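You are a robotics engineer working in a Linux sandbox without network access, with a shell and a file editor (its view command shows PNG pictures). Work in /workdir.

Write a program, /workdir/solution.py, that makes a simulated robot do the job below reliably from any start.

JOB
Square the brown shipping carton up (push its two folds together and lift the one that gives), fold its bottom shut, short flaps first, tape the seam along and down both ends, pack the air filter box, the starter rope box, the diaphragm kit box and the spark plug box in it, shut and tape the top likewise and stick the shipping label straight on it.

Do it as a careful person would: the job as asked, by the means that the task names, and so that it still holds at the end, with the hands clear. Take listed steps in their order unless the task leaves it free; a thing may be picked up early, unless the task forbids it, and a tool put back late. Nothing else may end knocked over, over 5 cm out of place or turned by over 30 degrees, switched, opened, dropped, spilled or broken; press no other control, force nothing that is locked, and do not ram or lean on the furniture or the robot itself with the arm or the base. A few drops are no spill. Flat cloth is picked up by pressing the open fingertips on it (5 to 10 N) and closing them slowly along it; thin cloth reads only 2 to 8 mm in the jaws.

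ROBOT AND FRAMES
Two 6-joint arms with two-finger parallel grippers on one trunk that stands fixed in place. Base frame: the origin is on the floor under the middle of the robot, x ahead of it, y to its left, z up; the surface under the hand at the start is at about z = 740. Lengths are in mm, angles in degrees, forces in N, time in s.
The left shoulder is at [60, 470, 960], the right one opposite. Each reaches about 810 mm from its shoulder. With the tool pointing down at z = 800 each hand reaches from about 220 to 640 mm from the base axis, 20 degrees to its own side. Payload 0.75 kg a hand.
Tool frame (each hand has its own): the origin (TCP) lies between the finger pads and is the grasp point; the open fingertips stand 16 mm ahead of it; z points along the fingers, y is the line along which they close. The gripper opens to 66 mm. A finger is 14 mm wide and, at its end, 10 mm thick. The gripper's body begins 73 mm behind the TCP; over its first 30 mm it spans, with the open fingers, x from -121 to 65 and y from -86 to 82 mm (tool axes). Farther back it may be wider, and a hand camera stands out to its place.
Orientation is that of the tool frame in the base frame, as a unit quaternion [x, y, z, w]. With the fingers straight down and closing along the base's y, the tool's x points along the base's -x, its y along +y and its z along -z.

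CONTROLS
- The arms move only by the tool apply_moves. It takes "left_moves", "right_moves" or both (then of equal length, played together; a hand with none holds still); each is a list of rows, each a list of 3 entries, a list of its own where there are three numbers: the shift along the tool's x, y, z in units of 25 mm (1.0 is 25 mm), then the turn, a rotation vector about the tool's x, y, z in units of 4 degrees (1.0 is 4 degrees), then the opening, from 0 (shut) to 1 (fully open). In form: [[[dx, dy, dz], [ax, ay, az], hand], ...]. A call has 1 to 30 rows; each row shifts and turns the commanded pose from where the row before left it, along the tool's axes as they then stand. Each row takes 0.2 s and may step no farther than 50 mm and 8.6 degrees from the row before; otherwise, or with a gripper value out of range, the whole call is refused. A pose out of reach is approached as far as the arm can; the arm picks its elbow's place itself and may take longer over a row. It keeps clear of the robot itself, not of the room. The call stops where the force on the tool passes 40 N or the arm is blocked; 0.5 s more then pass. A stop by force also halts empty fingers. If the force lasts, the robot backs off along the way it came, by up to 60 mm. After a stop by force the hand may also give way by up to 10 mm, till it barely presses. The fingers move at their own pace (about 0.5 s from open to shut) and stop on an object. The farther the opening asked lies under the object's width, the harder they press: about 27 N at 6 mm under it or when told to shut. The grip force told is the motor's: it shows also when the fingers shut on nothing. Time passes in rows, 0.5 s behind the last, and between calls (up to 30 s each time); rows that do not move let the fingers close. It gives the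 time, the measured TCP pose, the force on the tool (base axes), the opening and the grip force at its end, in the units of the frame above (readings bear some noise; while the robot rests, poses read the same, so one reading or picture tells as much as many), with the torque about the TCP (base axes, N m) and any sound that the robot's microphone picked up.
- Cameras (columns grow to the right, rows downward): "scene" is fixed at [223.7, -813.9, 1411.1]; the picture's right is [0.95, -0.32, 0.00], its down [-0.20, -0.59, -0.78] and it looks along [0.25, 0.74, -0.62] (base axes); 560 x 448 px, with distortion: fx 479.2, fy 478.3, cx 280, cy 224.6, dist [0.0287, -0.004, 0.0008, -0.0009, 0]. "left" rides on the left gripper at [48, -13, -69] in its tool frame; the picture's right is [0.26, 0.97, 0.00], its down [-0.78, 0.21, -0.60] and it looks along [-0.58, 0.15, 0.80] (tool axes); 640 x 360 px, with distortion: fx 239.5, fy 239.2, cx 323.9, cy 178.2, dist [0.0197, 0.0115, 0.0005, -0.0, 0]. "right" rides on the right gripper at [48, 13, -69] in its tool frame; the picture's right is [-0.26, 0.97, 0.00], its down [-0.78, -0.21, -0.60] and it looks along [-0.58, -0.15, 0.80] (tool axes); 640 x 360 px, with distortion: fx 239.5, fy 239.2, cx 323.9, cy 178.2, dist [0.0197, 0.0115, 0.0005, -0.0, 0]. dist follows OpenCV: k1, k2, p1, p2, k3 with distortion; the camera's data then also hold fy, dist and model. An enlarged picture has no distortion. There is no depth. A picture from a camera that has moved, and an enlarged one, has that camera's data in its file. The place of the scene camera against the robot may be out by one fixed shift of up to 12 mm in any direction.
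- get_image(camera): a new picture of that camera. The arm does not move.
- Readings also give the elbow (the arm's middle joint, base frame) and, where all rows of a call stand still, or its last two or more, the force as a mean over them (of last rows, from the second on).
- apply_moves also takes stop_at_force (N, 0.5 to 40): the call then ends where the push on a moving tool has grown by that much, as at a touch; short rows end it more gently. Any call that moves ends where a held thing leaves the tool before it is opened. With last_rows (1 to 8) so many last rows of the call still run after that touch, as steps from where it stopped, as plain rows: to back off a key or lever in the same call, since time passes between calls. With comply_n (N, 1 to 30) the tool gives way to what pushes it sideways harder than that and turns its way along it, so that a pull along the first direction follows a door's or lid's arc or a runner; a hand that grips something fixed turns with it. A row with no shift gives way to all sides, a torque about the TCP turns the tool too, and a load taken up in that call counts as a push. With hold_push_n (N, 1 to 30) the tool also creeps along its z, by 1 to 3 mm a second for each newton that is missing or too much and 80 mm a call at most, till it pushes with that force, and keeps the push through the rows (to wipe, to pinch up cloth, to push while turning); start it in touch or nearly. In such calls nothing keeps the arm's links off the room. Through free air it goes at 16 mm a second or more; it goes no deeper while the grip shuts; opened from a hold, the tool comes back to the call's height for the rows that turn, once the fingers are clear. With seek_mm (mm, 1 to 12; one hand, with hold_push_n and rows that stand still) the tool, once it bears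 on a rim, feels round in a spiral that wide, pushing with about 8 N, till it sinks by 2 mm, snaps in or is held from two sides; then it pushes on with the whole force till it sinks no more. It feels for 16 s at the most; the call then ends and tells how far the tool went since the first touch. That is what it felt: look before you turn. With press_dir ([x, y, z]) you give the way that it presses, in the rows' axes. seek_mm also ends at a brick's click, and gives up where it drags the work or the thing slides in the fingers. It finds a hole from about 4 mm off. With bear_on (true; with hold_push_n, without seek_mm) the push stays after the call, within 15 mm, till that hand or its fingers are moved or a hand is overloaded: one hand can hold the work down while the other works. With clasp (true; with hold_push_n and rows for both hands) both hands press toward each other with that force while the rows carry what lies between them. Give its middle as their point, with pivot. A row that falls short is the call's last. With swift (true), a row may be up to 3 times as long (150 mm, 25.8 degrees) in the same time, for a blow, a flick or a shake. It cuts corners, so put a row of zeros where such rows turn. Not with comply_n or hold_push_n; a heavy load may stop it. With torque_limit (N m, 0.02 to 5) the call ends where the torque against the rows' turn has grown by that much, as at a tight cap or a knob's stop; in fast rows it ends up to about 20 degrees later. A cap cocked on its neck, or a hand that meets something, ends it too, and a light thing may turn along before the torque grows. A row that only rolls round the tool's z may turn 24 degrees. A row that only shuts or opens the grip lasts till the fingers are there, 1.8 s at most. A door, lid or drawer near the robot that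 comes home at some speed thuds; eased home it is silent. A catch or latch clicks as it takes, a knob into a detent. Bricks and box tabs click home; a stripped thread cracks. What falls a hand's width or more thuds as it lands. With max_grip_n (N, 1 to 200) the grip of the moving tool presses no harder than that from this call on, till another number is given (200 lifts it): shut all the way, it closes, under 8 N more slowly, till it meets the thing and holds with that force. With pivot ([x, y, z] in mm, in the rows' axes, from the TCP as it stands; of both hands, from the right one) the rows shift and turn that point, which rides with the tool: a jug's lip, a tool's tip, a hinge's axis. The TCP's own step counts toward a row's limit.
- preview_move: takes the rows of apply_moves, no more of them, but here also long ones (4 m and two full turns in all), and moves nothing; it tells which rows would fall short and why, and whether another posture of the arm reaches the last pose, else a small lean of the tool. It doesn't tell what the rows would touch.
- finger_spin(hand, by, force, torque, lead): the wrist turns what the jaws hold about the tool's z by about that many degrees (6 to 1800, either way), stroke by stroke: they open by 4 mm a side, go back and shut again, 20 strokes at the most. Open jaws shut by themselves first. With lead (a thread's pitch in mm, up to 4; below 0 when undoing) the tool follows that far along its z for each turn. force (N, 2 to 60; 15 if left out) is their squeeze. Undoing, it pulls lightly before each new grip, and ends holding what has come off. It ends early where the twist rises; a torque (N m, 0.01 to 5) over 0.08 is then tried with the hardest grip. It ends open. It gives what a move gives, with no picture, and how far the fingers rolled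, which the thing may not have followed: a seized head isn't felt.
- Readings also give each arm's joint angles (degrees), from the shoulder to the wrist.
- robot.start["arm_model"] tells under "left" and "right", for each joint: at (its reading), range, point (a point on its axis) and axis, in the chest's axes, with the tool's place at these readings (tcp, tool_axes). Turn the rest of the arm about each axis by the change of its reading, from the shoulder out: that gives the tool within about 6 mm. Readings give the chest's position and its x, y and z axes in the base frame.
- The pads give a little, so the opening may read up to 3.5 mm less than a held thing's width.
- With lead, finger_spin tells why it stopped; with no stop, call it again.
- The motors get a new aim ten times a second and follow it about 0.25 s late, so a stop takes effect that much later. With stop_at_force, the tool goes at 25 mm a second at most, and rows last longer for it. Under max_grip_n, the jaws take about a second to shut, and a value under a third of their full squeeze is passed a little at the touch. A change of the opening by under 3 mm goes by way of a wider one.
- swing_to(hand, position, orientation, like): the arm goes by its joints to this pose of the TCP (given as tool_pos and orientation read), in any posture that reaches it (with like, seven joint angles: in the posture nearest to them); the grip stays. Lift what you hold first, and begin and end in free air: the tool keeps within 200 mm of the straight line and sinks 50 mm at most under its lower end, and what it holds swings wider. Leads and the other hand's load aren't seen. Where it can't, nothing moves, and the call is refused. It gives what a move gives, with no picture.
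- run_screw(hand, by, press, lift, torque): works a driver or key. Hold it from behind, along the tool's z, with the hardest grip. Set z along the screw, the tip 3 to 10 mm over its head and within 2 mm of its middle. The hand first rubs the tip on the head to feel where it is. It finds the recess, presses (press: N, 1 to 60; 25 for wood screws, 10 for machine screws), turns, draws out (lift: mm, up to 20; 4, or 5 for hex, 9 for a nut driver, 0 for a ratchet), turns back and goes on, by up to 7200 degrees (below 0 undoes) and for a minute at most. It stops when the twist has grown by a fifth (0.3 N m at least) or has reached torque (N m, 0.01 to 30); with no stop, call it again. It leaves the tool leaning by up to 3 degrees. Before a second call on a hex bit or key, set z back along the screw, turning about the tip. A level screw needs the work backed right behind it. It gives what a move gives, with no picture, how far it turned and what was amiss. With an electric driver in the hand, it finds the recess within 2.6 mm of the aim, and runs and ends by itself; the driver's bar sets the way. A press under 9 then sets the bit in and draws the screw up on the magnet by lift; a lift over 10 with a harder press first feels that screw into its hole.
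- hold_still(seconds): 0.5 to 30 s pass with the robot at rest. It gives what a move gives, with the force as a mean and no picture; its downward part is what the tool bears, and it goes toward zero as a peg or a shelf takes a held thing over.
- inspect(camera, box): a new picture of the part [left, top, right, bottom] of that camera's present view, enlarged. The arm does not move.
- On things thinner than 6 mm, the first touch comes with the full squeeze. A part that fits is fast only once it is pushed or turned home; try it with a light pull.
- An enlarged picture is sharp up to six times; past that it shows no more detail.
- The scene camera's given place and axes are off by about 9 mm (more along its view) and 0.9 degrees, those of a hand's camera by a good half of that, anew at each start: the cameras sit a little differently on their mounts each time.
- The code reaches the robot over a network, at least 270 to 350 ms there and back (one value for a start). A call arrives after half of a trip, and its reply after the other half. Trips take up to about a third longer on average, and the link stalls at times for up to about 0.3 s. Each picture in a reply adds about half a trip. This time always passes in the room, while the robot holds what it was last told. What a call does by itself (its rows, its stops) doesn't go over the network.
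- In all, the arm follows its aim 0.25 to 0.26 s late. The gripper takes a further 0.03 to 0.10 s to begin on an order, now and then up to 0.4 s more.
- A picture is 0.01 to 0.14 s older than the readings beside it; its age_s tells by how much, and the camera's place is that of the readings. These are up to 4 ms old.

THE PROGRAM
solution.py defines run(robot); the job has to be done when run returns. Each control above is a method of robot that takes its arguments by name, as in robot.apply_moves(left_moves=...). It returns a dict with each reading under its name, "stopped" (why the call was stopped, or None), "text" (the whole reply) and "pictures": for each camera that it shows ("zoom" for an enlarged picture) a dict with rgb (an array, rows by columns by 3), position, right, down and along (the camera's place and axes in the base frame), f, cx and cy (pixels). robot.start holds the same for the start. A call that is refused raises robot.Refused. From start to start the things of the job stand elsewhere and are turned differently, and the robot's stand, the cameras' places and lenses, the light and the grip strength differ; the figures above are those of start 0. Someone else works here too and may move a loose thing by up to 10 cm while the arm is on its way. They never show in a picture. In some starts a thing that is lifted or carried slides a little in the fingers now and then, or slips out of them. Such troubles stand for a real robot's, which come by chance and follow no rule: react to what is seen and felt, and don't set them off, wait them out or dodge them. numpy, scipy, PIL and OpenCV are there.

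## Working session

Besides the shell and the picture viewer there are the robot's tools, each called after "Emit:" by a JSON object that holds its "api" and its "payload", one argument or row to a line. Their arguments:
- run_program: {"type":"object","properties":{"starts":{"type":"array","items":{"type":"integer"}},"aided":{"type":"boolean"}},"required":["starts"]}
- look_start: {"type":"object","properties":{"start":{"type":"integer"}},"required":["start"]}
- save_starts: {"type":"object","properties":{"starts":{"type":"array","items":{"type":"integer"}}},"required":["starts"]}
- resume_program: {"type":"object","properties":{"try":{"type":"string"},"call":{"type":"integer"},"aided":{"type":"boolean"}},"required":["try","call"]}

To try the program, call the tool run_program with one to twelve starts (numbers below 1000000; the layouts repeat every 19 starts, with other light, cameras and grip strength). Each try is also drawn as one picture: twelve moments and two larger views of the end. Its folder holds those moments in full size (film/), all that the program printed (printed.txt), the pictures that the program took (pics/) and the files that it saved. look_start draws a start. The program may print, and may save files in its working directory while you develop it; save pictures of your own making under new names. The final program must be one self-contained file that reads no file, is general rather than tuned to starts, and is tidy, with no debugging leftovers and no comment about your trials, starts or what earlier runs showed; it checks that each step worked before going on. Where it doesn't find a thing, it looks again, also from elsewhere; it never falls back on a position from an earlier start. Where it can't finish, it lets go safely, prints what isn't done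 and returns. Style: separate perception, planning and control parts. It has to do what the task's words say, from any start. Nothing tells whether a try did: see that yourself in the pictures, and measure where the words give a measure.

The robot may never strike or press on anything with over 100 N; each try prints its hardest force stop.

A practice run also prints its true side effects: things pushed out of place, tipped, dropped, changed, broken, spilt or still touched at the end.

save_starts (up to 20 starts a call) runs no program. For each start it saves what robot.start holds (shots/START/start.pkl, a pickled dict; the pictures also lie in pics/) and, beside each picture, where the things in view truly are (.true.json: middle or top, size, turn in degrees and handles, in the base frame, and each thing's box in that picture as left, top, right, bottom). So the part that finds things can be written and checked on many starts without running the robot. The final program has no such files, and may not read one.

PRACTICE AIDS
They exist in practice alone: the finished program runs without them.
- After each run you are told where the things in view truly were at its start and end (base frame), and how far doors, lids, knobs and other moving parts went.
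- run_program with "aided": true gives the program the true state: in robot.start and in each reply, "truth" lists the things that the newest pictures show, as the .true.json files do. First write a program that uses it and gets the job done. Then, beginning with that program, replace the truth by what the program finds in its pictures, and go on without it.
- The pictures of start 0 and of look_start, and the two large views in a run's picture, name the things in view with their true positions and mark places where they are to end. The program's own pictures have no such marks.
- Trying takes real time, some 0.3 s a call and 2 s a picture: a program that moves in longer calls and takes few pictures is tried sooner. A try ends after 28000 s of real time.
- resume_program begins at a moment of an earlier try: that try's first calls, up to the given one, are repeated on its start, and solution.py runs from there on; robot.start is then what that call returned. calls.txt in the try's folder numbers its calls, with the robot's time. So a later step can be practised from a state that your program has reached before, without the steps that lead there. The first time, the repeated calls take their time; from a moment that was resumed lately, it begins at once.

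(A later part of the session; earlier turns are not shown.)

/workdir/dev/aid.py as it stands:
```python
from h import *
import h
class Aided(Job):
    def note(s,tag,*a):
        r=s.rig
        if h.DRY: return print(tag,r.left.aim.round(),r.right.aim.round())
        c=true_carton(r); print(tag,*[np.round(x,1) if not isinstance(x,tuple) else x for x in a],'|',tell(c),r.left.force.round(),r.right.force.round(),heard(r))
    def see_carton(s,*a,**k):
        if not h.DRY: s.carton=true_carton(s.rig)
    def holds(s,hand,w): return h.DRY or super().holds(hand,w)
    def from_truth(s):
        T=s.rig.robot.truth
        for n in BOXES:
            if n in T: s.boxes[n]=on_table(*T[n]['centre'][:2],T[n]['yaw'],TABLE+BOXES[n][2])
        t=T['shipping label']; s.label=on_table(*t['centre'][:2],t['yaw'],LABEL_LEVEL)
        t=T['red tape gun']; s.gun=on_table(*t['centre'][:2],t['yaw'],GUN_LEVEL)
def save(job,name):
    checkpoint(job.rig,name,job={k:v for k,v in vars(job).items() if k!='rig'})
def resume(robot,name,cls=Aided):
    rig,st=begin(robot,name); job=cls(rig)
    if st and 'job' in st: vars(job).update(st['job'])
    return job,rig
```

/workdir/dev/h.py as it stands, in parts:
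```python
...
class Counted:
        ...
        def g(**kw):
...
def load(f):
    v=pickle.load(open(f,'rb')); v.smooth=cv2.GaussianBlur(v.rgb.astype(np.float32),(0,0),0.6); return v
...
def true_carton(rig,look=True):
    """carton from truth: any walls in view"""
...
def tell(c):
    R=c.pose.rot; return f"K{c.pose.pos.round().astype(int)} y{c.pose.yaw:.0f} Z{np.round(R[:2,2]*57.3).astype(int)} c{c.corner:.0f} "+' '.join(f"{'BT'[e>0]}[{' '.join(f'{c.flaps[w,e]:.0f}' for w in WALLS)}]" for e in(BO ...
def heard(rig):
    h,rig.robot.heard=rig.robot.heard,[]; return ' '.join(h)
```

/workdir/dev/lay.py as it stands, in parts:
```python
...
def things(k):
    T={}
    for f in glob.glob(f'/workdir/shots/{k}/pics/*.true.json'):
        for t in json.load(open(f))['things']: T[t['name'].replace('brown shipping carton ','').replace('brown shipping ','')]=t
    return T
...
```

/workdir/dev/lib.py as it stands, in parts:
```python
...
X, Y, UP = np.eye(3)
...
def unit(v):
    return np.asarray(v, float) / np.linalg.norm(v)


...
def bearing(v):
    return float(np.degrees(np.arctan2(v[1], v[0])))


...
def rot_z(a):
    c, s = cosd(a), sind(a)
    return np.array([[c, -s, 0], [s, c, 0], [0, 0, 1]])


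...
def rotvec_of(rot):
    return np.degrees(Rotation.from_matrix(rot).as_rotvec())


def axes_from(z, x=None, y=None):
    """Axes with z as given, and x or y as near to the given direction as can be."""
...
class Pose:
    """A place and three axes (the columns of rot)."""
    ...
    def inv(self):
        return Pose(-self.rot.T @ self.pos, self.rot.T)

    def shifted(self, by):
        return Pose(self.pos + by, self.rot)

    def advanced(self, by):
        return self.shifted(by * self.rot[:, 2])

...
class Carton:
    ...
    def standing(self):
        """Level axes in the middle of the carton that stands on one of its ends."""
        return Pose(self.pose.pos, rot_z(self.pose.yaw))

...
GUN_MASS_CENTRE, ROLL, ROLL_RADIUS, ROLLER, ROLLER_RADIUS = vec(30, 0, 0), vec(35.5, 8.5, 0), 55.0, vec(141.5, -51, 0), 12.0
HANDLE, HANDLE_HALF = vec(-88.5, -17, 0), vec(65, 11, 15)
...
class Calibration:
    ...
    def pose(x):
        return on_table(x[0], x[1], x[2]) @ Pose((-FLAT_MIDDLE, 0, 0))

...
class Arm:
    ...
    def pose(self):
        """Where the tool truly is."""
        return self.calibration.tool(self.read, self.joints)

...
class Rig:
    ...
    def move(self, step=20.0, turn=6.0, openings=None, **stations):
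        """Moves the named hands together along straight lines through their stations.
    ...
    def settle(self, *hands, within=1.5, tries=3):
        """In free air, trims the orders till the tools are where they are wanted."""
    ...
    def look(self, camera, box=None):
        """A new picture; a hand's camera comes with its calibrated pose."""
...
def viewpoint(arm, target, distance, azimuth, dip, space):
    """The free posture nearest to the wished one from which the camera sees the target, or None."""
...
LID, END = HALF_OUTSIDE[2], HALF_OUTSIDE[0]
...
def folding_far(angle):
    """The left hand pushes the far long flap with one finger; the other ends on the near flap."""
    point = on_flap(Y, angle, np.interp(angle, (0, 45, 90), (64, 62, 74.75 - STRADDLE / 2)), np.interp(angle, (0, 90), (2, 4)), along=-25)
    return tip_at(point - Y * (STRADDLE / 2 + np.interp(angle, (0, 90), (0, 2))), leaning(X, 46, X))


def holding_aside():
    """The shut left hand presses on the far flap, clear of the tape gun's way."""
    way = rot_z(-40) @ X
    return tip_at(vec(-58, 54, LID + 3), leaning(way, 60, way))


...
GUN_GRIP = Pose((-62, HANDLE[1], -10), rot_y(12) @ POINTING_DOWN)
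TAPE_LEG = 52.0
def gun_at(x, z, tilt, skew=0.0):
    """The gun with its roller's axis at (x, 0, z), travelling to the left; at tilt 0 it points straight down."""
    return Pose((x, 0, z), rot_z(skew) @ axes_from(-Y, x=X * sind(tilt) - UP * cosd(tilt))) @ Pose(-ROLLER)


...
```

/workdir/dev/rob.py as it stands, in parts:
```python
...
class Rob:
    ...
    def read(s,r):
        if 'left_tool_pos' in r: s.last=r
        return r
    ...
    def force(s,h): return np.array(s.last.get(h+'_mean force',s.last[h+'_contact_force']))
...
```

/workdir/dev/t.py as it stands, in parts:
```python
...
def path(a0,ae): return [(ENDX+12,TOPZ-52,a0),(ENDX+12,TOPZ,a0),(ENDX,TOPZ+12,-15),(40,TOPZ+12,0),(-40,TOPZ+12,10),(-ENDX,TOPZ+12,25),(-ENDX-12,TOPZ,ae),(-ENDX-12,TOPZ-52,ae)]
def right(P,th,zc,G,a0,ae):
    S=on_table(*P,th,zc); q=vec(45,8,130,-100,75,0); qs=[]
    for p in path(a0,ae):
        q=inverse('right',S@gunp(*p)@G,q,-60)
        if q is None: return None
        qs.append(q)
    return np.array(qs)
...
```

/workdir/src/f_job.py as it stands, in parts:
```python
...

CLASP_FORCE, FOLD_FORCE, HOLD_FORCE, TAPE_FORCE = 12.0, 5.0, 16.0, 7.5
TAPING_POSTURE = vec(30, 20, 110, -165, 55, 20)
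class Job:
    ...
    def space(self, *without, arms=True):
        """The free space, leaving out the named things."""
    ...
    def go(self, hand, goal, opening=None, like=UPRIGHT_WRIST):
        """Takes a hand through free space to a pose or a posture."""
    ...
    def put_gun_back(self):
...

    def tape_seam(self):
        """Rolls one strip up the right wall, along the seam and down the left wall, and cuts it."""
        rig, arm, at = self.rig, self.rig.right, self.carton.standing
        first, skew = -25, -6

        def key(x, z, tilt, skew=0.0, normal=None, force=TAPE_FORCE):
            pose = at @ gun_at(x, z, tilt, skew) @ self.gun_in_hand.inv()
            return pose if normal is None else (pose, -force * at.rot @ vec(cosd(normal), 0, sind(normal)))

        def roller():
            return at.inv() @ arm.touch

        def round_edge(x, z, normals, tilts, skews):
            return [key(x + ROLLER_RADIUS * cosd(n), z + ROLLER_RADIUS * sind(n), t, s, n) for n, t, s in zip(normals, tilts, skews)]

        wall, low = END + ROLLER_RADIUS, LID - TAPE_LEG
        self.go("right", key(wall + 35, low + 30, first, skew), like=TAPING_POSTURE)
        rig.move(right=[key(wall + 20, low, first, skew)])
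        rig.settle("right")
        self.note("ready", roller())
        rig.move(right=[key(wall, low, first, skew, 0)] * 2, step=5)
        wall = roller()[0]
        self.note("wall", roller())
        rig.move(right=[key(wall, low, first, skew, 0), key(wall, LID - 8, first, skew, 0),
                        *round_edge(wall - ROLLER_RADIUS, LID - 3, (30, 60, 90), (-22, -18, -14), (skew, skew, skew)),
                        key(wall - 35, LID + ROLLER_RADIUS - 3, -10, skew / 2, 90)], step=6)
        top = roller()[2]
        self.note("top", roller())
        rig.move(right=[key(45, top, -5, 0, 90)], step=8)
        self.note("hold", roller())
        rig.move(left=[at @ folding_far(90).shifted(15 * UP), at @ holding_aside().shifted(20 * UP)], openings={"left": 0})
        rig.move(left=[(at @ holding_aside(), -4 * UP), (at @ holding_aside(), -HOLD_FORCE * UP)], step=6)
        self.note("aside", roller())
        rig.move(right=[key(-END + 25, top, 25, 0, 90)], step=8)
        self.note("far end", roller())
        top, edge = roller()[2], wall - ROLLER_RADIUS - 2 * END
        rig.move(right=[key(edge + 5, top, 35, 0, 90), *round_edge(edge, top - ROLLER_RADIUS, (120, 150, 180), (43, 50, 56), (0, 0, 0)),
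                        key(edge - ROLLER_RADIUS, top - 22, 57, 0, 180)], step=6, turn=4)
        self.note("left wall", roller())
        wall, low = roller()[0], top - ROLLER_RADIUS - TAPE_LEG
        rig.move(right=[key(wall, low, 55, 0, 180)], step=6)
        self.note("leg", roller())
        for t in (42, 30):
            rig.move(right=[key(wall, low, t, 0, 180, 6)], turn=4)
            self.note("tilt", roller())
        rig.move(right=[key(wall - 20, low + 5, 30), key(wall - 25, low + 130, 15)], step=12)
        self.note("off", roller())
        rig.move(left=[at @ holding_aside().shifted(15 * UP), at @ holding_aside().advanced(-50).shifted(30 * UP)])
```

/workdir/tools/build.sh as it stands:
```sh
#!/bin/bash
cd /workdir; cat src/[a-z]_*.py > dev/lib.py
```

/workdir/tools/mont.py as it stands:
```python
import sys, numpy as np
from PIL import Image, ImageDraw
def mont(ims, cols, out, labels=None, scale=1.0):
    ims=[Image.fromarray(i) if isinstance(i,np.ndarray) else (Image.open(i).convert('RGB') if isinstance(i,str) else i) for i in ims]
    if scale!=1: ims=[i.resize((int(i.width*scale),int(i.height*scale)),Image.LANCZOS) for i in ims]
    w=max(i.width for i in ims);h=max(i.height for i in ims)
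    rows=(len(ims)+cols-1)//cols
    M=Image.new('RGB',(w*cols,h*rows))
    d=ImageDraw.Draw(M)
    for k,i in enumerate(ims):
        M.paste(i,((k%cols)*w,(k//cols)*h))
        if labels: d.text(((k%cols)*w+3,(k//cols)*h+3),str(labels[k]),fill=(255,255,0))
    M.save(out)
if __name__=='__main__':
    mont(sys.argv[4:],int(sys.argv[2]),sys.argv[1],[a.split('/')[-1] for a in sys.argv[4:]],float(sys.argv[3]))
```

Emit:
{"api": "resume_program", "payload": {
  "try": "028_start14",
  "call": 143,
  "aided": true
}}

```text
start 14: the program crashed; ended at 484 s after 69 calls; force stops 0; side effects: parcel back bottom is still touched; parcel gun is still touched; picture: runs/038_start14/film.png
truly, at the start (base frame, mm): brown shipping carton middle [405.0, 55.0, 742.0], turned -90.0 degrees; air filter box middle [289.0, 320.0, 757.0], turned -90.0 degrees; brown shipping carton inside top [360.0, 55.0, 818.0], turned -90.0 degrees; starter rope box middle [523.0, 217.0, 755.0], turned -177.0 degrees; diaphragm kit box middle [615.0, 103.0, 751.0], turned -94.0 degrees; spark plug box middle [427.0, 308.0, 753.0], turned 22.0 degrees; shipping label middle [605.0, -170.0, 815.0], turned -90.0 degrees; brown shipping carton back bottom flap middle [316.0, -95.0, 751.0], turned to 0.0 degrees (shut 90.0, open 0.0); brown shipping carton back wall middle [405.0, -95.0, 751.0], turned to 178.0 degrees (shut 90.0, open 0.0); brown shipping carton back top flap middle [494.0, -95.0, 751.0], turned to 0.0 degrees (shut 90.0, open 0.0); brown shipping carton front bottom flap middle [316.0, 55.0, 742.0], turned to 0.0 degrees (shut 90.0, open 0.0); brown shipping carton left bottom flap middle [320.0, 90.0, 748.0], turned to 0.0 degrees (shut 90.0, open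 0.0); brown shipping carton left wall middle [405.0, 90.0, 748.0], turned to 2.0 degrees (shut 90.0, open 0.0); brown shipping carton front top flap middle [494.0, 55.0, 742.0], turned to 0.0 degrees (shut 90.0, open 0.0); brown shipping carton left top flap middle [490.0, 90.0, 748.0], turned to 0.0 degrees (shut 90.0, open 0.0); red tape gun middle [449.0, -346.0, 769.0], turned 10.0 degrees
truly, at the end (base frame, mm): brown shipping carton middle [385.0, 32.0, 866.0], turned -79.0 degrees; air filter box middle [307.0, 460.0, 757.0], turned 1.0 degrees; starter rope box middle [539.0, 451.0, 755.0], turned -180.0 degrees; diaphragm kit box middle [615.0, 103.0, 751.0], turned -94.0 degrees; spark plug box middle [417.0, 490.0, 753.0], turned 1.0 degrees; brown shipping carton back bottom flap middle [499.0, 48.0, 917.0], turned to 90.3 degrees (shut 90.0, open 0.0); brown shipping carton front bottom flap middle [422.0, 40.0, 917.0], turned to 90.3 degrees (shut 90.0, open 0.0); brown shipping carton left bottom flap middle [445.0, 116.0, 913.0], turned to 90.0 degrees (shut 90.0, open 0.0); red tape gun middle [399.0, 59.0, 1052.0], turned -63.0 degrees; brown shipping carton left wall middle [439.0, 154.0, 866.0], turned to 87.4 degrees (shut 90.0, open 0.0); brown shipping carton back top flap middle [535.0, 56.0, 778.0], turned to 2.9 degrees (shut 90.0, open 0.0); brown shipping carton left top flap middle [439.0, 154.0, 782.0], turned to 0.0 degrees (shut 90.0, open 0.0); brown shipping carton front top flap middle [385.0, 32.0, 778.0], turned to -0.6 degrees (shut 90.0, open 0.0); label feeder middle [631.0, -170.0, 777.0], turned -90.0 degrees; carton leaflet middle [779.0, 150.0, 873.0], turned -90.0 degrees
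truly, parts that move: brown shipping carton back bottom flap turns from 90 (shut) to 0 (open) degrees: 0 at the start, -1.5 to 90.4 on the way, 90.3 at the end; brown shipping carton back wall turns from 90 (shut) to 0 (open) degrees: 178 at the start, 50.5 to 178 on the way, 92.6 at the end; brown shipping carton back top flap turns from 90 (shut) to 0 (open) degrees: 0 at the start, -1.8 to 4 on the way, 2.9 at the end; brown shipping carton front bottom flap turns from 90 (shut) to 0 (open) degrees: 0 at the start, -1.5 to 90.8 on the way, 90.3 at the end; brown shipping carton left bottom flap turns from 90 (shut) to 0 (open) degrees: 0 at the start, 0 to 113.3 on the way, 90 at the end; brown shipping carton left wall turns from 90 (shut) to 0 (open) degrees: 2 at the start, 2 to 129.5 on the way, 87.4 at the end; brown shipping carton front top flap turns from 90 (shut) to 0 (open) degrees: 0 at the start, -1.6 to 6.9 on the way, -0.6 at the end; brown shipping carton left top flap turns from 90 (shut) to 0 (open) degrees: 0 at the start, 0 to 0 on the way, 0 at the end
| K[440 -28 866] y-63 Z[0 0] c88 B[113 94 -2 -2] T[0 -0 1 -1] [-7.  8.  2.] [-10.  -2.  -2.] 
near | K[439 -29 866] y-64 Z[0 0] c87 B[112 94 91 -1] T[0 -0 5 -1] [-4.  5.  3.] [ 2.  3. 14.] 
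long | K[437 -28 866] y-63 Z[0 0] c88 B[90 90 90 90] T[0 -0 7 -2] [ 0. -0. 22.] [ 4.  5. -1.] 
CK gun2 038_start14 call 185 t 430.4
ready [147.    0.8  -0.1] | K[438 -28 866] y-63 Z[0 0] c88 B[90 90 90 90] T[0 -0 6 -2] [ 0. -0. 23.] [-4. -3. -2.] 
wall [114.2   0.8   7. ] | K[439 -27 866] y-63 Z[0 0] c88 B[90 90 90 90] T[0 -0 5 -2] [ 1.  0. 22.] [ 2. -6. -8.] 191:rip
top [117.2  -5.   38.5] | K[439 -27 866] y-63 Z[0 0] c87 B[90 90 90 90] T[0 -0 5 -2] [ 1.  0. 24.] [-4. -7. -4.] 193:rip
hold [100.9  -0.5  17.4] | K[439 -27 866] y-63 Z[0 0] c87 B[90 90 90 90] T[0 -0 5 -2] [ 0.  1. 23.] [ -1. -10.  -3.] 195:rip
aside [61.7 -4.2 20.7] | K[459  42 866] y-79 Z[0 0] c87 B[90 90 90 90] T[0 -0 1 2] [-1. -0. 24.] [-3. -3. -3.] 
far end [-78.7   1.1  37.8] | K[461  44 866] y-79 Z[0 0] c88 B[90 90 90 90] T[0 -0 -1 3] [ 0.  0. 26.] [-3. -8.  4.] 200:rip, rip
left wall [-75.4  23.2  67.7] | K[462  44 866] y-79 Z[0 0] c87 B[90 90 90 90] T[0 -0 -2 4] [ 0.  2. 24.] [ -3. -13.   4.] 203:snap
leg [-23.1  14.2  41.1] | K[461  44 866] y-79 Z[0 0] c87 B[90 90 90 90] T[0 -0 -1 3] [ 2.  0. 24.] [1. 9. 3.] 
tilt [-10.5  16.7  37.6] | K[461  44 866] y-79 Z[0 0] c87 B[90 90 90 90] T[0 -0 -1 3] [ 1. -1. 25.] [1. 8. 5.] 
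tilt [ 1.  19.1 38.4] | K[461  44 866] y-79 Z[0 0] c87 B[90 90 90 90] T[0 -0 -1 3] [ 0.  0. 25.] [1. 7. 8.] 
Traceback (most recent call last):
  File "solution.py", line 8, in run
    job.tape_seam(); rig.look('left'); save(job,'taped2'); job.put_gun_back(); job.note('gun'); print(rig.robot.truth['red tape gun'])
    ~~~~~~~~~~~~~^^
  File "/workdir/dev/lib.py", line 1286, in tape_seam
    rig.move(right=[key(wall - 20, low + 5, 30), key(wall - 25, low + 130, 15)], step=12)
    ~~~~~~~~^^^^^^^^^^^^^^^^^^^^^^^^^^^^^^^^^^^^^^^^^^^^^^^^^^^^^^^^^^^^^^^^^^^^^^^^^^^^^
  File "/workdir/dev/lib.py", line 746, in move
    self.play(tracks, openings, pushes)
    ~~~~~~~~~^^^^^^^^^^^^^^^^^^^^^^^^^^
  File "/workdir/dev/lib.py", line 720, in play
    raise Stopped(stopped)
lib.Stopped: stopped in row 4 (right hand): the arm was blocked; the commanded pose is now the measured one
```

```bash
cd /workdir/runs/038_start14; head -8 printed.txt | cut -c1-170; grep -A1 -E "^#(18[6-9]|19[0-9]) " log.txt | grep -v get_image | sed -E 's/L\[[^]]*\] F\[[^]]*\] w[0-9.]+//' | cut -c1-150; ls pics | tail -40 | tr '\n' ' '; cd /workdir; python3 tools/mont.py v/a.png 3 1 $(ls runs/038_start14/pics/*scene.png | tail -10 | head -6)
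```

```text
resumed 028_start14/ck_sq2.pkl
K[420  41 818] y-89 Z[57  1] c84 B[-0 -0 1 0] T[0 -0 0 0] {'air filter box': array([307., 460., 757.]), 'starter rope box': array([539., 451., 755.]), 'diaphragm kit box'
clasp [  16.3   38.9  110.2   91.4   74.1 -117.5] [ 50.   41.8 125.7   4.4 -77.5 -91. ] 234.2 | K[423  42 819] y-90 Z[57  0] c88 B[-0 -0 1 0] T[0 -0 0 0] [-4. 17.  3.] [ 
carried 233.7 | K[436 -24 870] y-61 Z[ 1 -1] c89 B[-0 -0 1 0] T[0 -0 0 0] [-9. 14.  5.] [  8. -10.   3.] 
stands | K[435 -25 866] y-60 Z[0 0] c89 B[-0 -0 1 0] T[0 -0 0 -0] [ 3. -2. -4.] [-10.  -4.   0.] 
CK up2 038_start14 call 158 t 353.8
short | K[440 -28 866] y-63 Z[0 0] c88 B[113 94 -2 -2] T[0 -0 1 -1] [-7.  8.  2.] [-10.  -2.  -2.] 
near | K[439 -29 866] y-64 Z[0 0] c87 B[112 94 91 -1] T[0 -0 5 -1] [-4.  5.  3.] [ 2.  3. 14.] 
#186 apply_moves {} rows=[25] t=436.4  R[554.8, -266.6, 1067.4] F[5.1, 2.7, -7.0] w21.8 stop=None
#187 apply_moves {} rows=[2] t=437.6  R[547.7, -252.2, 1039.2] F[0.4, 0.1, -1.4] w21.8 stop=None
#188 apply_moves {} rows=[1] t=438.6  R[549.3, -253.4, 1036.1] F[-4.4, -1.8, -2.1] w21.8 stop=None
#189 apply_moves {} rows=[1] t=439.6  R[551.5, -252.9, 1035.9] F[-4.1, -2.6, -2.4] w21.8 stop=None
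#191 apply_moves {} rows=[5] t=441.9  R[540.9, -230.9, 1036.9] F[2.2, -6.4, -7.7] w23.0 stop=None
   heard: rip
#193 apply_moves {} rows=[29] t=449.1  R[513.4, -157.8, 1106.1] F[-3.6, -6.9, -3.7] w22.3 stop=None
   heard: rip
#195 apply_moves {} rows=[7] t=451.8  R[500.5, -119.0, 1088.7] F[-1.1, -9.5, -3.0] w23.9 stop=None
   heard: rip
#197 apply_moves {} rows=[10] t=455.1  R[486.2, -100.7, 1089.6] F[-2.0, -2.5, -2.9] w22.2 stop=None
#198 apply_moves {} rows=[5] t=456.9  R[486.2, -100.4, 1089.7] F[-2.6, -3.3, -2.7] w22.2 stop=None
#200 apply_moves {} rows=[30] t=464.2  R[368.4, 110.8, 1103.9] F[-1.3, -4.8, 4.8] w28.8 stop=None
182_scene.json 182_scene.png 190_scene.json 190_scene.png 192_scene.json 192_scene.png 195_scene.json 195_scene.png 196_scene.json 196_scene.png 207_scene.json 207_scene.png 211_scene.json 211_scene.png 216_scene.json 216_scene.png 217_scene.json 217_scene.png 231_scene.json 231_scene.png 233_scene.json 233_scene.png 235_scene.json 235_scene.png 237_scene.json 237_scene.png 240_scene.json 240_scene.png 243_scene.json 243_scene.png 246_scene.json 246_scene.png 248_scene.json 248_scene.png 250_scene.json 250_scene.png 252_scene.json 252_scene.png 
```

View /workdir/v/a.png

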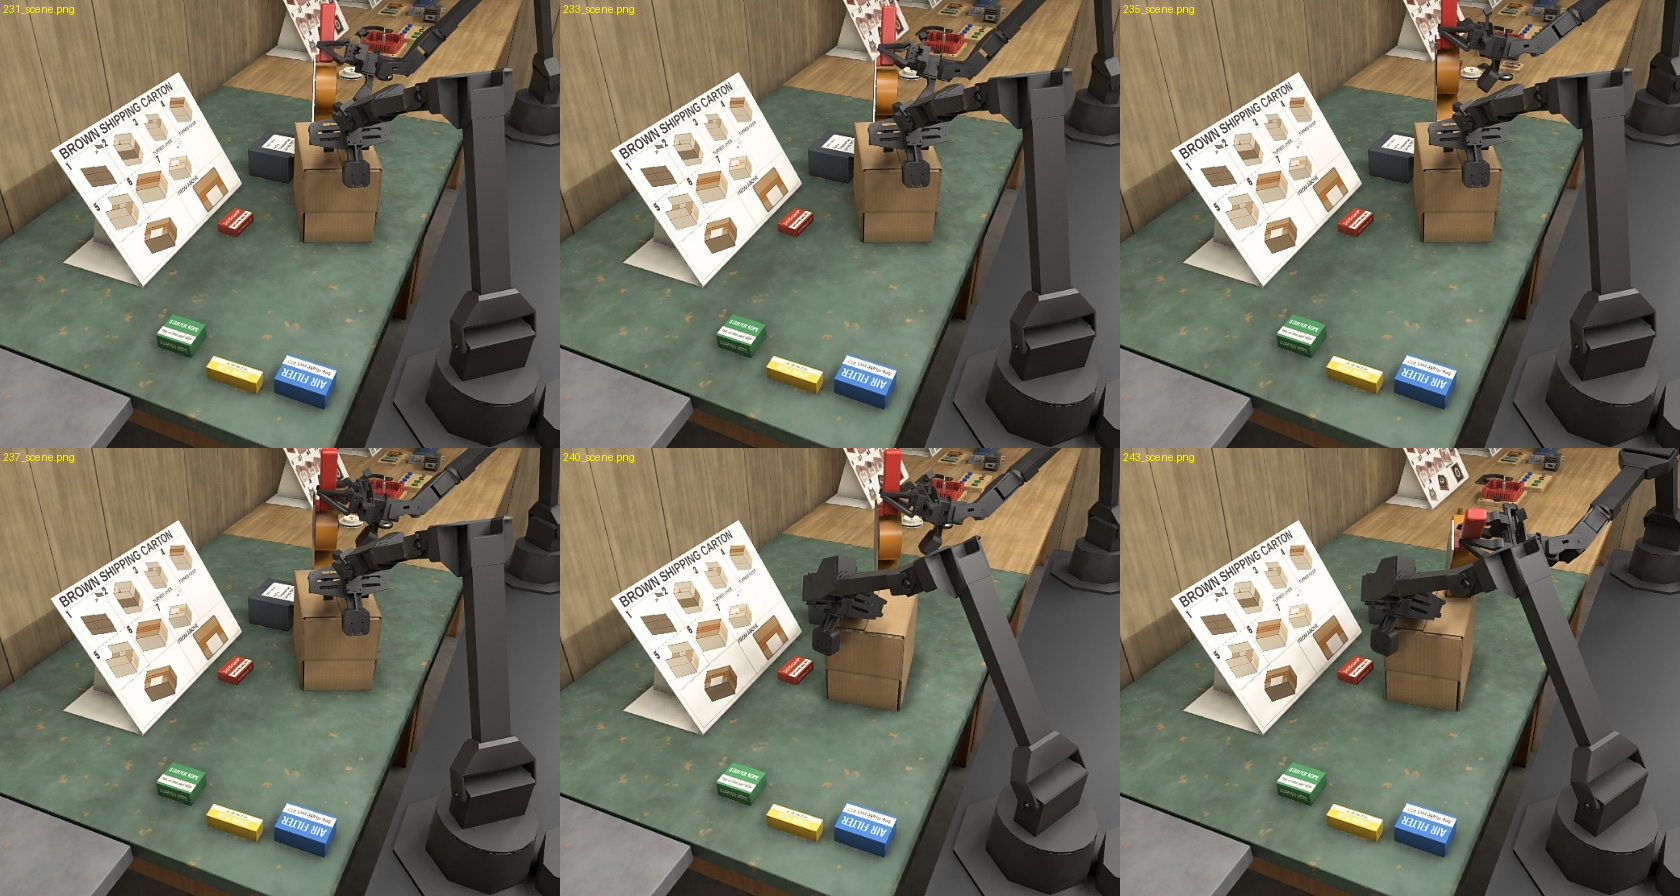

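```bash
cd /workdir; python3 - <<'E'
s=open('src/f_job.py').read()
a=s.index('    def tape_seam')
s=s[:a]+'''    def tape_seam(self):
        """Rolls one strip up the right wall, along the seam and down the left wall, and cuts it."""
        rig, arm, at = self.rig, self.rig.right, self.carton.standing
        first, skew = -25, -6

        def key(x, z, tilt, skew=0.0, push=np.zeros(3)):
            return at @ gun_at(x, z, tilt, skew) @ self.gun_in_hand.inv(), at.rot @ push

        def roller():
            return at.inv() @ arm.touch

        side, lid = END + ROLLER_RADIUS, LID + ROLLER_RADIUS
        low, press = LID - TAPE_LEG, -WALL_FORCE * X
        self.go("right", key(side + 35, low + 30, first, skew)[0], like=TAPING_POSTURE)
        rig.move(right=[key(side + 20, low, first, skew)])
        rig.settle("right")
        self.note("ready", roller())
        rig.move(right=[key(side, low, first, skew), key(side, low, first, skew, press)], step=5)
        wall = roller()[0]
        self.note("wall", roller(), arm.width)
        rig.move(right=[key(wall, low, first, skew, press), key(wall, LID - 5, first, skew, press)], step=6)
        self.note("up", roller(), arm.width)
        press = -SEAM_FORCE * UP
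        rig.move(right=[key(side, LID, first, skew, -1.5 * X), key(side - 4, lid + 6, first + 5, skew), key(END - 6, lid + 6, -8, skew / 2)], step=6)
        self.note("over", roller(), arm.width)
        rig.move(right=[key(END - 6, lid, -8, skew / 2), key(END - 8, lid, -8, skew / 2, press)], step=6)
        top = roller()[2]
        self.note("top", roller(), arm.width)
        rig.move(right=[key(END - 10, top, -8, skew / 2, press), key(40, top, 0, 0, press)], step=8)
        self.note("hold", roller(), arm.width)
        rig.move(left=[at @ folding_far(90).shifted(15 * UP), at @ holding_aside().shifted(20 * UP)], openings={"left": 0})
        rig.move(left=[(at @ holding_aside(), -4 * UP), (at @ holding_aside(), -HOLD_FORCE * UP)], step=6)
        self.note("aside", roller(), arm.width)
        rig.move(right=[key(-END + 35, top, 22, 0, press)], step=8)
        self.note("far end", roller(), arm.width)
        top = roller()[2]
        rig.move(right=[key(-END, top, 35, 0, press), key(-side - 8, top - 4, 48, 0, press / 3), key(-side - 8, top - 22, 56)], step=6, turn=4)
        self.note("over", roller(), arm.width)
        press = WALL_FORCE * X
        rig.move(right=[key(-side, top - 22, 57), key(-side, top - 22, 57, 0, press)], step=6)
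        self.note("left wall", roller(), arm.width)
        wall, low = roller()[0], top - ROLLER_RADIUS - TAPE_LEG
        rig.move(right=[key(wall, top - 24, 57, 0, press), key(wall, low, 57, 0, press)], step=6)
        self.note("leg", roller(), arm.width)
        for t in (42, 30):
            rig.move(right=[key(wall, low, t, 0, press * 0.8)], turn=4)
            self.note("tilt", roller(), arm.width)
        rig.move(right=[key(-side - 20, low + 5, 30), key(-side - 25, low + 130, 15)], step=12)
        self.note("off", roller())
        rig.move(left=[at @ holding_aside().shifted(15 * UP), at @ holding_aside().advanced(-50).shifted(30 * UP)])
'''
s=s.replace("CLASP_FORCE, FOLD_FORCE, HOLD_FORCE, TAPE_FORCE = 12.0, 5.0, 16.0, 7.5","CLASP_FORCE, FOLD_FORCE, HOLD_FORCE, WALL_FORCE, SEAM_FORCE = 12.0, 5.0, 16.0, 6.0, 8.0")
open('src/f_job.py','w').write(s)
E
sh tools/build.sh; cat > solution.py <<'E'
import sys; sys.path.insert(0,'/workdir/dev')
from aid import *
def run(robot):
    job,rig=resume(robot,'gun2')
    job.tape_seam(); rig.look('left'); save(job,'taped2'); job.put_gun_back(); job.note('gun'); print(rig.robot.truth['red tape gun']['centre'])
    job.go('right',viewpoint(rig.right,job.carton.pose.pos,330,100,45,job.space())); rig.look('right')
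    job.go('left',viewpoint(rig.left,job.carton.pose.pos,330,-60,40,job.space())); rig.look('left')
    save(job,'bottom')
E
cd dev; python3 dry.py 038_start14 gun2 2>&1 | tail -n 4 | cut -c1-150
```

```text
gun [24. 32. 77. 64. 72. 78.] [ 15.  22. 107.   1.  62.   5.]
[449.0, -344.0, 879.0]
CK bottom 000_start14 call 222 t 515.0
dry ok, t 85 call 185
```

Emit:
{"api": "resume_program", "payload": {
  "try": "038_start14",
  "call": 185,
  "aided": true
}}

```text
start 14: the program crashed; ended at 461 s after 17 calls; force stops 1, the hardest at 40 N; side effects: parcel front bottom is still touched; parcel gun is still touched; parcel gun does not stay where it was left; picture: runs/039_start14/film.png
truly, at the start (base frame, mm): brown shipping carton middle [405.0, 55.0, 742.0], turned -90.0 degrees; air filter box middle [289.0, 320.0, 757.0], turned -90.0 degrees; brown shipping carton inside top [360.0, 55.0, 818.0], turned -90.0 degrees; starter rope box middle [523.0, 217.0, 755.0], turned -177.0 degrees; diaphragm kit box middle [615.0, 103.0, 751.0], turned -94.0 degrees; spark plug box middle [427.0, 308.0, 753.0], turned 22.0 degrees; shipping label middle [605.0, -170.0, 815.0], turned -90.0 degrees; brown shipping carton back bottom flap middle [316.0, -95.0, 751.0], turned to 0.0 degrees (shut 90.0, open 0.0); brown shipping carton back wall middle [405.0, -95.0, 751.0], turned to 178.0 degrees (shut 90.0, open 0.0); brown shipping carton back top flap middle [494.0, -95.0, 751.0], turned to 0.0 degrees (shut 90.0, open 0.0); brown shipping carton front bottom flap middle [316.0, 55.0, 742.0], turned to 0.0 degrees (shut 90.0, open 0.0); brown shipping carton left bottom flap middle [320.0, 90.0, 748.0], turned to 0.0 degrees (shut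 90.0, open 0.0); brown shipping carton left wall middle [405.0, 90.0, 748.0], turned to 2.0 degrees (shut 90.0, open 0.0); brown shipping carton front top flap middle [494.0, 55.0, 742.0], turned to 0.0 degrees (shut 90.0, open 0.0); brown shipping carton left top flap middle [490.0, 90.0, 748.0], turned to 0.0 degrees (shut 90.0, open 0.0); red tape gun middle [449.0, -346.0, 769.0], turned 10.0 degrees
truly, at the end (base frame, mm): brown shipping carton middle [398.0, 88.0, 923.0], turned -72.0 degrees; air filter box middle [307.0, 460.0, 757.0], turned 1.0 degrees; brown shipping carton inside top [483.0, 115.0, 920.0], turned -72.0 degrees; starter rope box middle [539.0, 451.0, 755.0], turned -180.0 degrees; diaphragm kit box middle [615.0, 103.0, 751.0], turned -94.0 degrees; spark plug box middle [417.0, 490.0, 753.0], turned 1.0 degrees; brown shipping carton front bottom flap middle [455.0, 106.0, 945.0], turned to 90.0 degrees (shut 90.0, open 0.0); brown shipping carton right bottom flap middle [509.0, 42.0, 921.0], turned to 89.7 degrees (shut 90.0, open 0.0); red tape gun middle [480.0, -103.0, 1051.0], turned -89.0 degrees; brown shipping carton back bottom flap middle [519.0, 119.0, 904.0], turned to 90.0 degrees (shut 90.0, open 0.0); brown shipping carton right wall middle [495.0, -2.0, 882.0], turned to 87.4 degrees (shut 90.0, open 0.0); brown shipping carton left bottom flap middle [462.0, 182.0, 923.0], turned to 89.7 degrees (shut 90.0, open 0.0); brown shipping carton back wall middle [524.0, 121.0, 841.0], turned to 92.6 degrees (shut 90.0, open 0.0); brown shipping carton front top flap middle [354.0, 74.0, 847.0], turned to 1.2 degrees (shut 90.0, open 0.0); brown shipping carton left wall middle [428.0, 211.0, 882.0], turned to 87.4 degrees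 (shut 90.0, open 0.0); brown shipping carton left top flap middle [385.0, 197.0, 810.0], turned to 1.0 degrees (shut 90.0, open 0.0)
truly, parts that move: brown shipping carton back bottom flap turns from 90 (shut) to 0 (open) degrees: 0 at the start, -1.5 to 90.3 on the way, 90 at the end; brown shipping carton back wall turns from 90 (shut) to 0 (open) degrees: 178 at the start, 91.3 to 178 on the way, 92.6 at the end; brown shipping carton back top flap turns from 90 (shut) to 0 (open) degrees: 0 at the start, -1 to 0 on the way, -1 at the end; brown shipping carton front bottom flap turns from 90 (shut) to 0 (open) degrees: 0 at the start, -1.5 to 90.9 on the way, 90 at the end; brown shipping carton left bottom flap turns from 90 (shut) to 0 (open) degrees: 0 at the start, 0 to 113.3 on the way, 89.7 at the end; brown shipping carton left wall turns from 90 (shut) to 0 (open) degrees: 2 at the start, 2 to 88.7 on the way, 87.4 at the end; brown shipping carton front top flap turns from 90 (shut) to 0 (open) degrees: 0 at the start, 0 to 6.7 on the way, 1.2 at the end; brown shipping carton left top flap turns from 90 (shut) to 0 (open) degrees: 0 at the start, 0 to 1 on the way, 1 at the end
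resumed 038_start14/ck_gun2.pkl
ready [146.5  -1.3  -0.4] | K[437 -28 866] y-63 Z[0 0] c88 B[90 90 90 90] T[0 -0 6 -2] [ 0.  0. 23.] [-5. -2. -4.] 
wall [125.4   1.1   2.3] 22.0 | K[438 -28 866] y-63 Z[0 0] c88 B[90 90 90 90] T[0 -0 6 -2] [ 1. -0. 22.] [-2. -9. -2.] 191:rip
up [116.1  -0.7  53. ] 22.3 | K[438 -28 866] y-63 Z[0 0] c88 B[90 90 90 90] T[0 -0 6 -2] [ 0. -0. 22.] [ 2. -4. -6.] 193:rip, rip
over [107.4  -0.6  71. ] 22.1 | K[438 -28 866] y-63 Z[0 0] c88 B[90 90 90 90] T[0 -0 6 -2] [ 1.  1. 23.] [-4. -3. -4.] 
top [113.4  -2.4  57.2] 22.2 | K[438 -28 866] y-63 Z[0 0] c88 B[90 90 90 90] T[0 -0 6 -2] [ 0. -0. 21.] [1. 0. 5.] 
hold [97.  -0.5 36.2] 23.9 | K[439 -27 866] y-63 Z[0 0] c87 B[90 90 90 90] T[0 -0 6 -2] [ 1.  1. 24.] [ -1. -11.  -5.] 199:rip
Traceback (most recent call last):
  File "solution.py", line 5, in run
    job.tape_seam(); rig.look('left'); save(job,'taped2'); job.put_gun_back(); job.note('gun'); print(rig.robot.truth['red tape gun']['centre'])
    ~~~~~~~~~~~~~^^
  File "/workdir/dev/lib.py", line 1272, in tape_seam
    rig.move(left=[(at @ holding_aside(), -4 * UP), (at @ holding_aside(), -HOLD_FORCE * UP)], step=6)
    ~~~~~~~~^^^^^^^^^^^^^^^^^^^^^^^^^^^^^^^^^^^^^^^^^^^^^^^^^^^^^^^^^^^^^^^^^^^^^^^^^^^^^^^^^^^^^^^^^^
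  File "/workdir/dev/lib.py", line 746, in move
    self.play(tracks, openings, pushes)
    ~~~~~~~~~^^^^^^^^^^^^^^^^^^^^^^^^^^
  File "/workdir/dev/lib.py", line 720, in play
    raise Stopped(stopped)
lib.Stopped: stopped in row 5 (left hand): the force on the tool passed its limit at 40 N (the readings are from after the stop); the commanded pose is now the measured one
```

```bash
cd /workdir/dev; python3 - <<'E'
from lay import *
print(things(14)['red tape gun']); print(things(14)['shipping label'])
import pickle
d=pickle.load(open('/workdir/runs/038_start14/ck_gun2.pkl','rb')); print(d['truth']['red tape gun']); print([k for k in d['truth']]); print(d['truth'].get('carton leaflet'),d['truth'].get('label feeder'))
E
cd /workdir; python3 tools/mont.py v/a.png 2 1 runs/034_start14/pics/*right.png; ls runs/034_start14/pics/*right.png
```

```text
{'name': 'red tape gun', 'centre': [449.0, -346.0, 769.0], 'size': [307.0, 125.0, 58.0], 'yaw': 10.0, 'tilt': 0, 'foot_top_z': [740.0, 798.0], 'handles': [[360.0, -379.0, 769.0]]}
{'name': 'shipping label', 'centre': [605.0, -170.0, 815.0], 'size': [76.0, 114.0, 0.0], 'yaw': -90.0, 'tilt': 0, 'foot_top_z': [814.0, 816.0]}
{'name': 'red tape gun', 'centre': [449.0, -344.0, 879.0], 'size': [307.0, 125.0, 58.0], 'yaw': 10.0, 'tilt': 0, 'foot_top_z': [849.0, 909.0], 'handles': [[359.0, -377.0, 880.0]]}
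['carton', 'air filter box', 'inside', 'starter rope box', 'diaphragm kit box', 'spark plug box', 'shipping label', 'back bottom flap', 'back wall', 'back top flap', 'front bottom flap', 'left bottom flap', 'left wall', 'front top flap', 'left top flap', 'red tape gun', 'label feeder', 'right bottom flap', 'right wall', 'right top flap', 'carton leaflet']
{'name': 'carton leaflet', 'centre': [779.0, 150.0, 873.0], 'size': [420.0, 193.0, 265.0], 'yaw': -90.0, 'tilt': 0, 'foot_top_z': [740.0, 1005.0]} {'name': 'label feeder', 'centre': [631.0, -170.0, 777.0], 'size': [120.0, 118.0, 75.0], 'yaw': -90.0, 'tilt': 0, 'foot_top_z': [740.0, 815.0]}
runs/034_start14/pics/252_right.png
runs/034_start14/pics/260_right.png
runs/034_start14/pics/269_right.png
```

View /workdir/v/a.png

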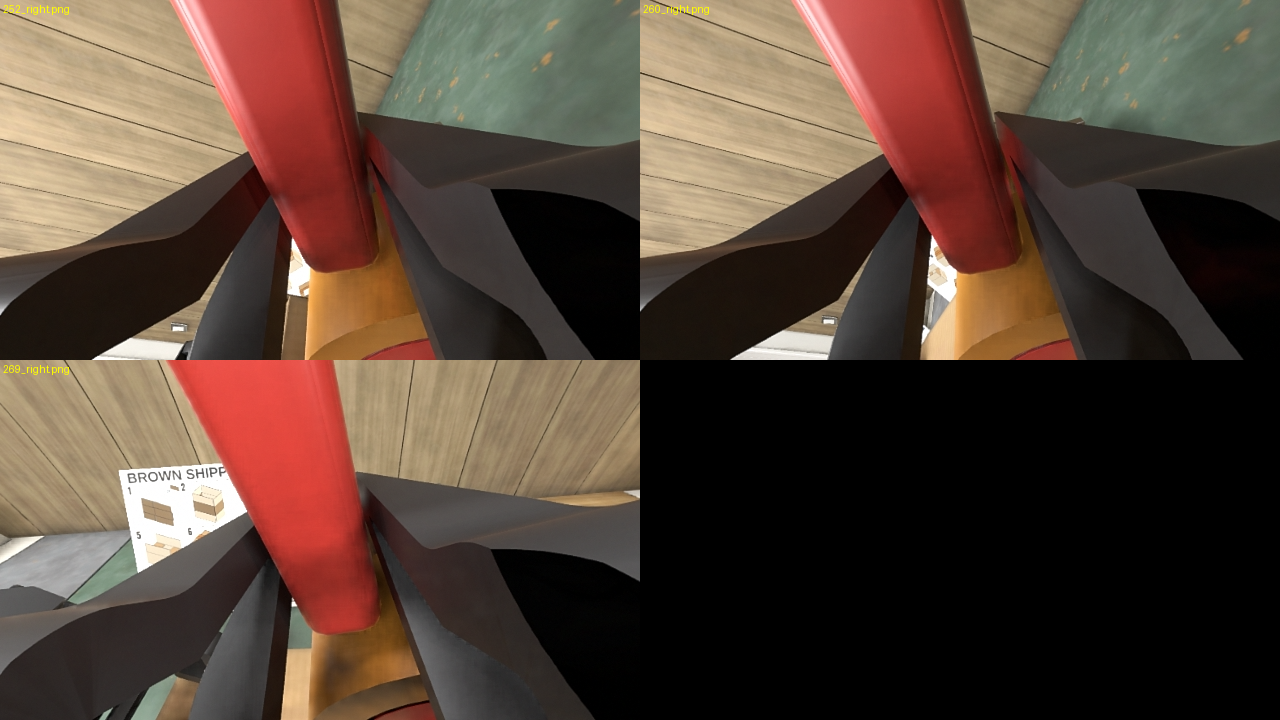

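```bash
cd /workdir; python3 - <<'E'
s=open('dev/aid.py').read()
s=s.replace("        c=true_carton(r);","        c=true_carton(r)\n        if s.gun_in_hand and 'red tape gun' in r.robot.fresh:\n            g=r.robot.truth['red tape gun']; G=r.right.pose@s.gun_in_hand; v=np.subtract(g['handles'][0],g['centre']); z=G.rot[:,2]-unit(v)*(unit(v)@G.rot[:,2])\n            T=Pose(g['centre'],axes_from(z,x=-v)@rot_z(-bearing(-HANDLE))); S=c.standing.inv()\n            return print(tag,*[np.round(x,1) for x in a],'true',(S@(T@ROLLER)).round(),'grip off',(S.rot@(T@GUN_GRIP.pos-G@GUN_GRIP.pos)).round(),'tw',(S.rot@rotvec_of(T.rot@G.rot.T)).round(1),tell(c)[:30],r.right.force.round(),heard(r))\n        ")
s=s.replace("\n         print(tag","\n        print(tag")
open('dev/aid.py','w').write(s)
s=open('src/f_job.py').read()
s=s.replace("key(END - 6, lid + 6, -8, skew / 2)], step=6)","key(END - 20, lid + 6, -8, skew / 2)], step=6)")
s=s.replace("[key(END - 6, lid, -8, skew / 2), key(END - 8, lid, -8, skew / 2, press)]","[key(END - 20, lid, -8, skew / 2), key(END - 22, lid, -8, skew / 2, press)]")
s=s.replace("key(END - 10, top, -8, skew / 2, press), key(40, top, 0, 0, press)], step=8)\n","key(END - 24, top, -8, skew / 2, press), key(30, top, 0, 0, press)], step=8)\n        assert roller()[0] < 80\n")
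open('src/f_job.py','w').write(s)
E
sh tools/build.sh; sed -n 3,12p dev/aid.py | cut -c1-80; cd dev; python3 dry.py 038_start14 gun2 2>&1 | tail -n 1 | cut -c1-150
```

```text
class Aided(Job):
    def note(s,tag,*a):
        r=s.rig
        if h.DRY: return print(tag,r.left.aim.round(),r.right.aim.round())
        c=true_carton(r)
        if s.gun_in_hand and 'red tape gun' in r.robot.fresh:
            g=r.robot.truth['red tape gun']; G=r.right.pose@s.gun_in_hand; v=np.
            T=Pose(g['centre'],axes_from(z,x=-v)@rot_z(-bearing(-HANDLE))); S=c.
            return print(tag,*[np.round(x,1) for x in a],'true',(S@(T@ROLLER)).r
        print(tag,*[np.round(x,1) if not isinstance(x,tuple) else x for x in a],
dry ok, t 85 call 185
```

Emit:
{"api": "resume_program", "payload": {
  "try": "038_start14",
  "call": 185,
  "aided": true
}}

```text
start 14: the program crashed; ended at 483 s after 28 calls; force stops 1, the hardest at 40 N; side effects: parcel back bottom is still touched; parcel gun is still touched; picture: runs/040_start14/film.png
truly, at the start (base frame, mm): brown shipping carton middle [405.0, 55.0, 742.0], turned -90.0 degrees; air filter box middle [289.0, 320.0, 757.0], turned -90.0 degrees; brown shipping carton inside top [360.0, 55.0, 818.0], turned -90.0 degrees; starter rope box middle [523.0, 217.0, 755.0], turned -177.0 degrees; diaphragm kit box middle [615.0, 103.0, 751.0], turned -94.0 degrees; spark plug box middle [427.0, 308.0, 753.0], turned 22.0 degrees; shipping label middle [605.0, -170.0, 815.0], turned -90.0 degrees; brown shipping carton back bottom flap middle [316.0, -95.0, 751.0], turned to 0.0 degrees (shut 90.0, open 0.0); brown shipping carton back wall middle [405.0, -95.0, 751.0], turned to 178.0 degrees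 (shut 90.0, open 0.0); brown shipping carton back top flap middle [494.0, -95.0, 751.0], turned to 0.0 degrees (shut 90.0, open 0.0); brown shipping carton front bottom flap middle [316.0, 55.0, 742.0], turned to 0.0 degrees (shut 90.0, open 0.0); brown shipping carton left bottom flap middle [320.0, 90.0, 748.0], turned to 0.0 degrees (shut 90.0, open 0.0); brown shipping carton left wall middle [405.0, 90.0, 748.0], turned to 2.0 degrees (shut 90.0, open 0.0); brown shipping carton front top flap middle [494.0, 55.0, 742.0], turned to 0.0 degrees (shut 90.0, open 0.0); brown shipping carton left top flap middle [490.0, 90.0, 748.0], turned to 0.0 degrees (shut 90.0, open 0.0); red tape gun middle [449.0, -346.0, 769.0], turned 10.0 degrees
truly, at the end (base frame, mm): brown shipping carton middle [373.0, -63.0, 866.0], turned -62.0 degrees; air filter box middle [307.0, 460.0, 757.0], turned 1.0 degrees; brown shipping carton inside top [441.0, -26.0, 911.0], turned -62.0 degrees; starter rope box middle [539.0, 451.0, 755.0], turned -180.0 degrees; diaphragm kit box middle [615.0, 103.0, 751.0], turned -94.0 degrees; spark plug box middle [417.0, 490.0, 753.0], turned 1.0 degrees; brown shipping carton left bottom flap middle [406.0, 35.0, 913.0], turned to 90.0 degrees (shut 90.0, open 0.0); brown shipping carton back bottom flap middle [478.0, -13.0, 917.0], turned to 90.3 degrees (shut 90.0, open 0.0); red tape gun middle [346.0, 151.0, 929.0], turned -62.0 degrees; brown shipping carton left wall middle [389.0, 69.0, 866.0], turned to 87.4 degrees (shut 90.0, open 0.0); brown shipping carton back wall middle [511.0, 5.0, 866.0], turned to 92.6 degrees (shut 90.0, open 0.0); brown shipping carton front bottom flap middle [407.0, -44.0, 917.0], turned to 90.3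 degrees (shut 90.0, open 0.0); brown shipping carton right bottom flap middle [479.0, -93.0, 913.0], turned to 90.0 degrees (shut 90.0, open 0.0); brown shipping carton left top flap middle [389.0, 69.0, 782.0], turned to 1.3 degrees (shut 90.0, open 0.0); brown shipping carton back top flap middle [511.0, 5.0, 778.0], turned to 0.3 degrees (shut 90.0, open 0.0); brown shipping carton right wall middle [496.0, -127.0, 866.0], turned to 87.4 degrees (shut 90.0, open 0.0)
truly, parts that move: brown shipping carton back bottom flap turns from 90 (shut) to 0 (open) degrees: 0 at the start, 0 to 90.3 on the way, 90.3 at the end; brown shipping carton back wall turns from 90 (shut) to 0 (open) degrees: 178 at the start, 92.5 to 178 on the way, 92.6 at the end; brown shipping carton back top flap turns from 90 (shut) to 0 (open) degrees: 0 at the start, -0.3 to 0.3 on the way, 0.3 at the end; brown shipping carton front bottom flap turns from 90 (shut) to 0 (open) degrees: 0 at the start, 0 to 90.3 on the way, 90.3 at the end; brown shipping carton left bottom flap turns from 90 (shut) to 0 (open) degrees: 0 at the start, 0 to 90 on the way, 90 at the end; brown shipping carton left wall turns from 90 (shut) to 0 (open) degrees: 2 at the start, 2 to 87.5 on the way, 87.4 at the end; brown shipping carton front top flap turns from 90 (shut) to 0 (open) degrees: 0 at the start, 0 to 0 on the way, 0 at the end; brown shipping carton left top flap turns from 90 (shut) to 0 (open) degrees: 0 at the start, 0 to 1.3 on the way, 1.3 at the end
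-63 Z[0 0] c88 [-5. -3. -3.] 
wall [125.    1.8   3.4] 22.0 true [125.  10.  10.] grip off [1. 6. 6.] tw [ 0.8  0.2 -0.2] K[437 -28 866] y-63 Z[0 0] c88 [-1. -8. -3.] 191:rip
up [116.1  -1.2  51.4] 22.5 true [118.   6.  59.] grip off [-0.  6. 10.] tw [ 0.8 -0.9 -0.2] K[438 -28 866] y-63 Z[0 0] c88 [ 2. -4. -8.] 193:rip
over [92.4 -1.  70.8] 22.1 true [90.  6. 77.] grip off [-1.  5.  6.] tw [1.  0.4 0. ] K[438 -28 866] y-63 Z[0 0] c88 [-4. -3. -4.] 
top [100.5  -0.3  58. ] 22.1 true [98.  6. 64.] grip off [-1.  5.  6.] tw [0.8 0.1 0.1] K[438 -28 866] y-63 Z[0 0] c88 [-0. -1.  2.] 
hold [39.2  1.6 57.5] 22.1 true [35.  8. 64.] grip off [-2.  5.  7.] tw [0.8 0.6 0.2] K[438 -28 866] y-63 Z[0 0] c88 [-2. -5.  5.] 199:rip, rip
aside [38.3  2.1 57.7] 22.1 true [34.  8. 64.] grip off [-2.  5.  7.] tw [0.8 0.5 0.2] K[439 -28 866] y-63 Z[0 0] c87 [-2. -2.  3.] 
far end [-72.4   1.8  58. ] 22.1 true [-78.   5.  64.] grip off [-4.  2.  6.] tw [0.8 0.5 0.5] K[438 -27 866] y-63 Z[0 0] c87 [-1. -7.  6.] 204:rip, rip, rip, rip
over [-133.6    0.7   38. ] 22.1 true [-141.    3.   41.] grip off [-7.  1.  4.] tw [0.4 0.3 0.9] K[439 -27 866] y-63 Z[0 0] c87 [-1. -6. -3.] 206:rip
left wall [-116.9    1.5   25.8] 22.1 true [-127.    5.   25.] grip off [-6.  1.  4.] tw [0.5 1.8 1.3] K[439 -27 866] y-63 Z[0 0] c87 [  2.  27. -10.] 209:rip
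leg [-108.5    1.7    2.1] 23.0 true [-128.    9.   -8.] grip off [-6.  1.  5.] tw [0.9 5.5 2.2] K[439 -27 866] y-63 Z[0 0] c87 [-2.  5. -2.] 211:rip
Traceback (most recent call last):
  File "solution.py", line 5, in run
    job.tape_seam(); rig.look('left'); save(job,'taped2'); job.put_gun_back(); job.note('gun'); print(rig.robot.truth['red tape gun']['centre'])
    ~~~~~~~~~~~~~^^
  File "/workdir/dev/lib.py", line 1287, in tape_seam
    rig.move(right=[key(wall, low, t, 0, press * 0.8)], turn=4)
    ~~~~~~~~^^^^^^^^^^^^^^^^^^^^^^^^^^^^^^^^^^^^^^^^^^^^^^^^^^^
  File "/workdir/dev/lib.py", line 746, in move
    self.play(tracks, openings, pushes)
    ~~~~~~~~~^^^^^^^^^^^^^^^^^^^^^^^^^^
  File "/workdir/dev/lib.py", line 720, in play
    raise Stopped(stopped)
lib.Stopped: stopped in row 4 (right hand): the force on the tool passed its limit at 40 N (the readings are from after the stop); the commanded pose is now the measured one
```

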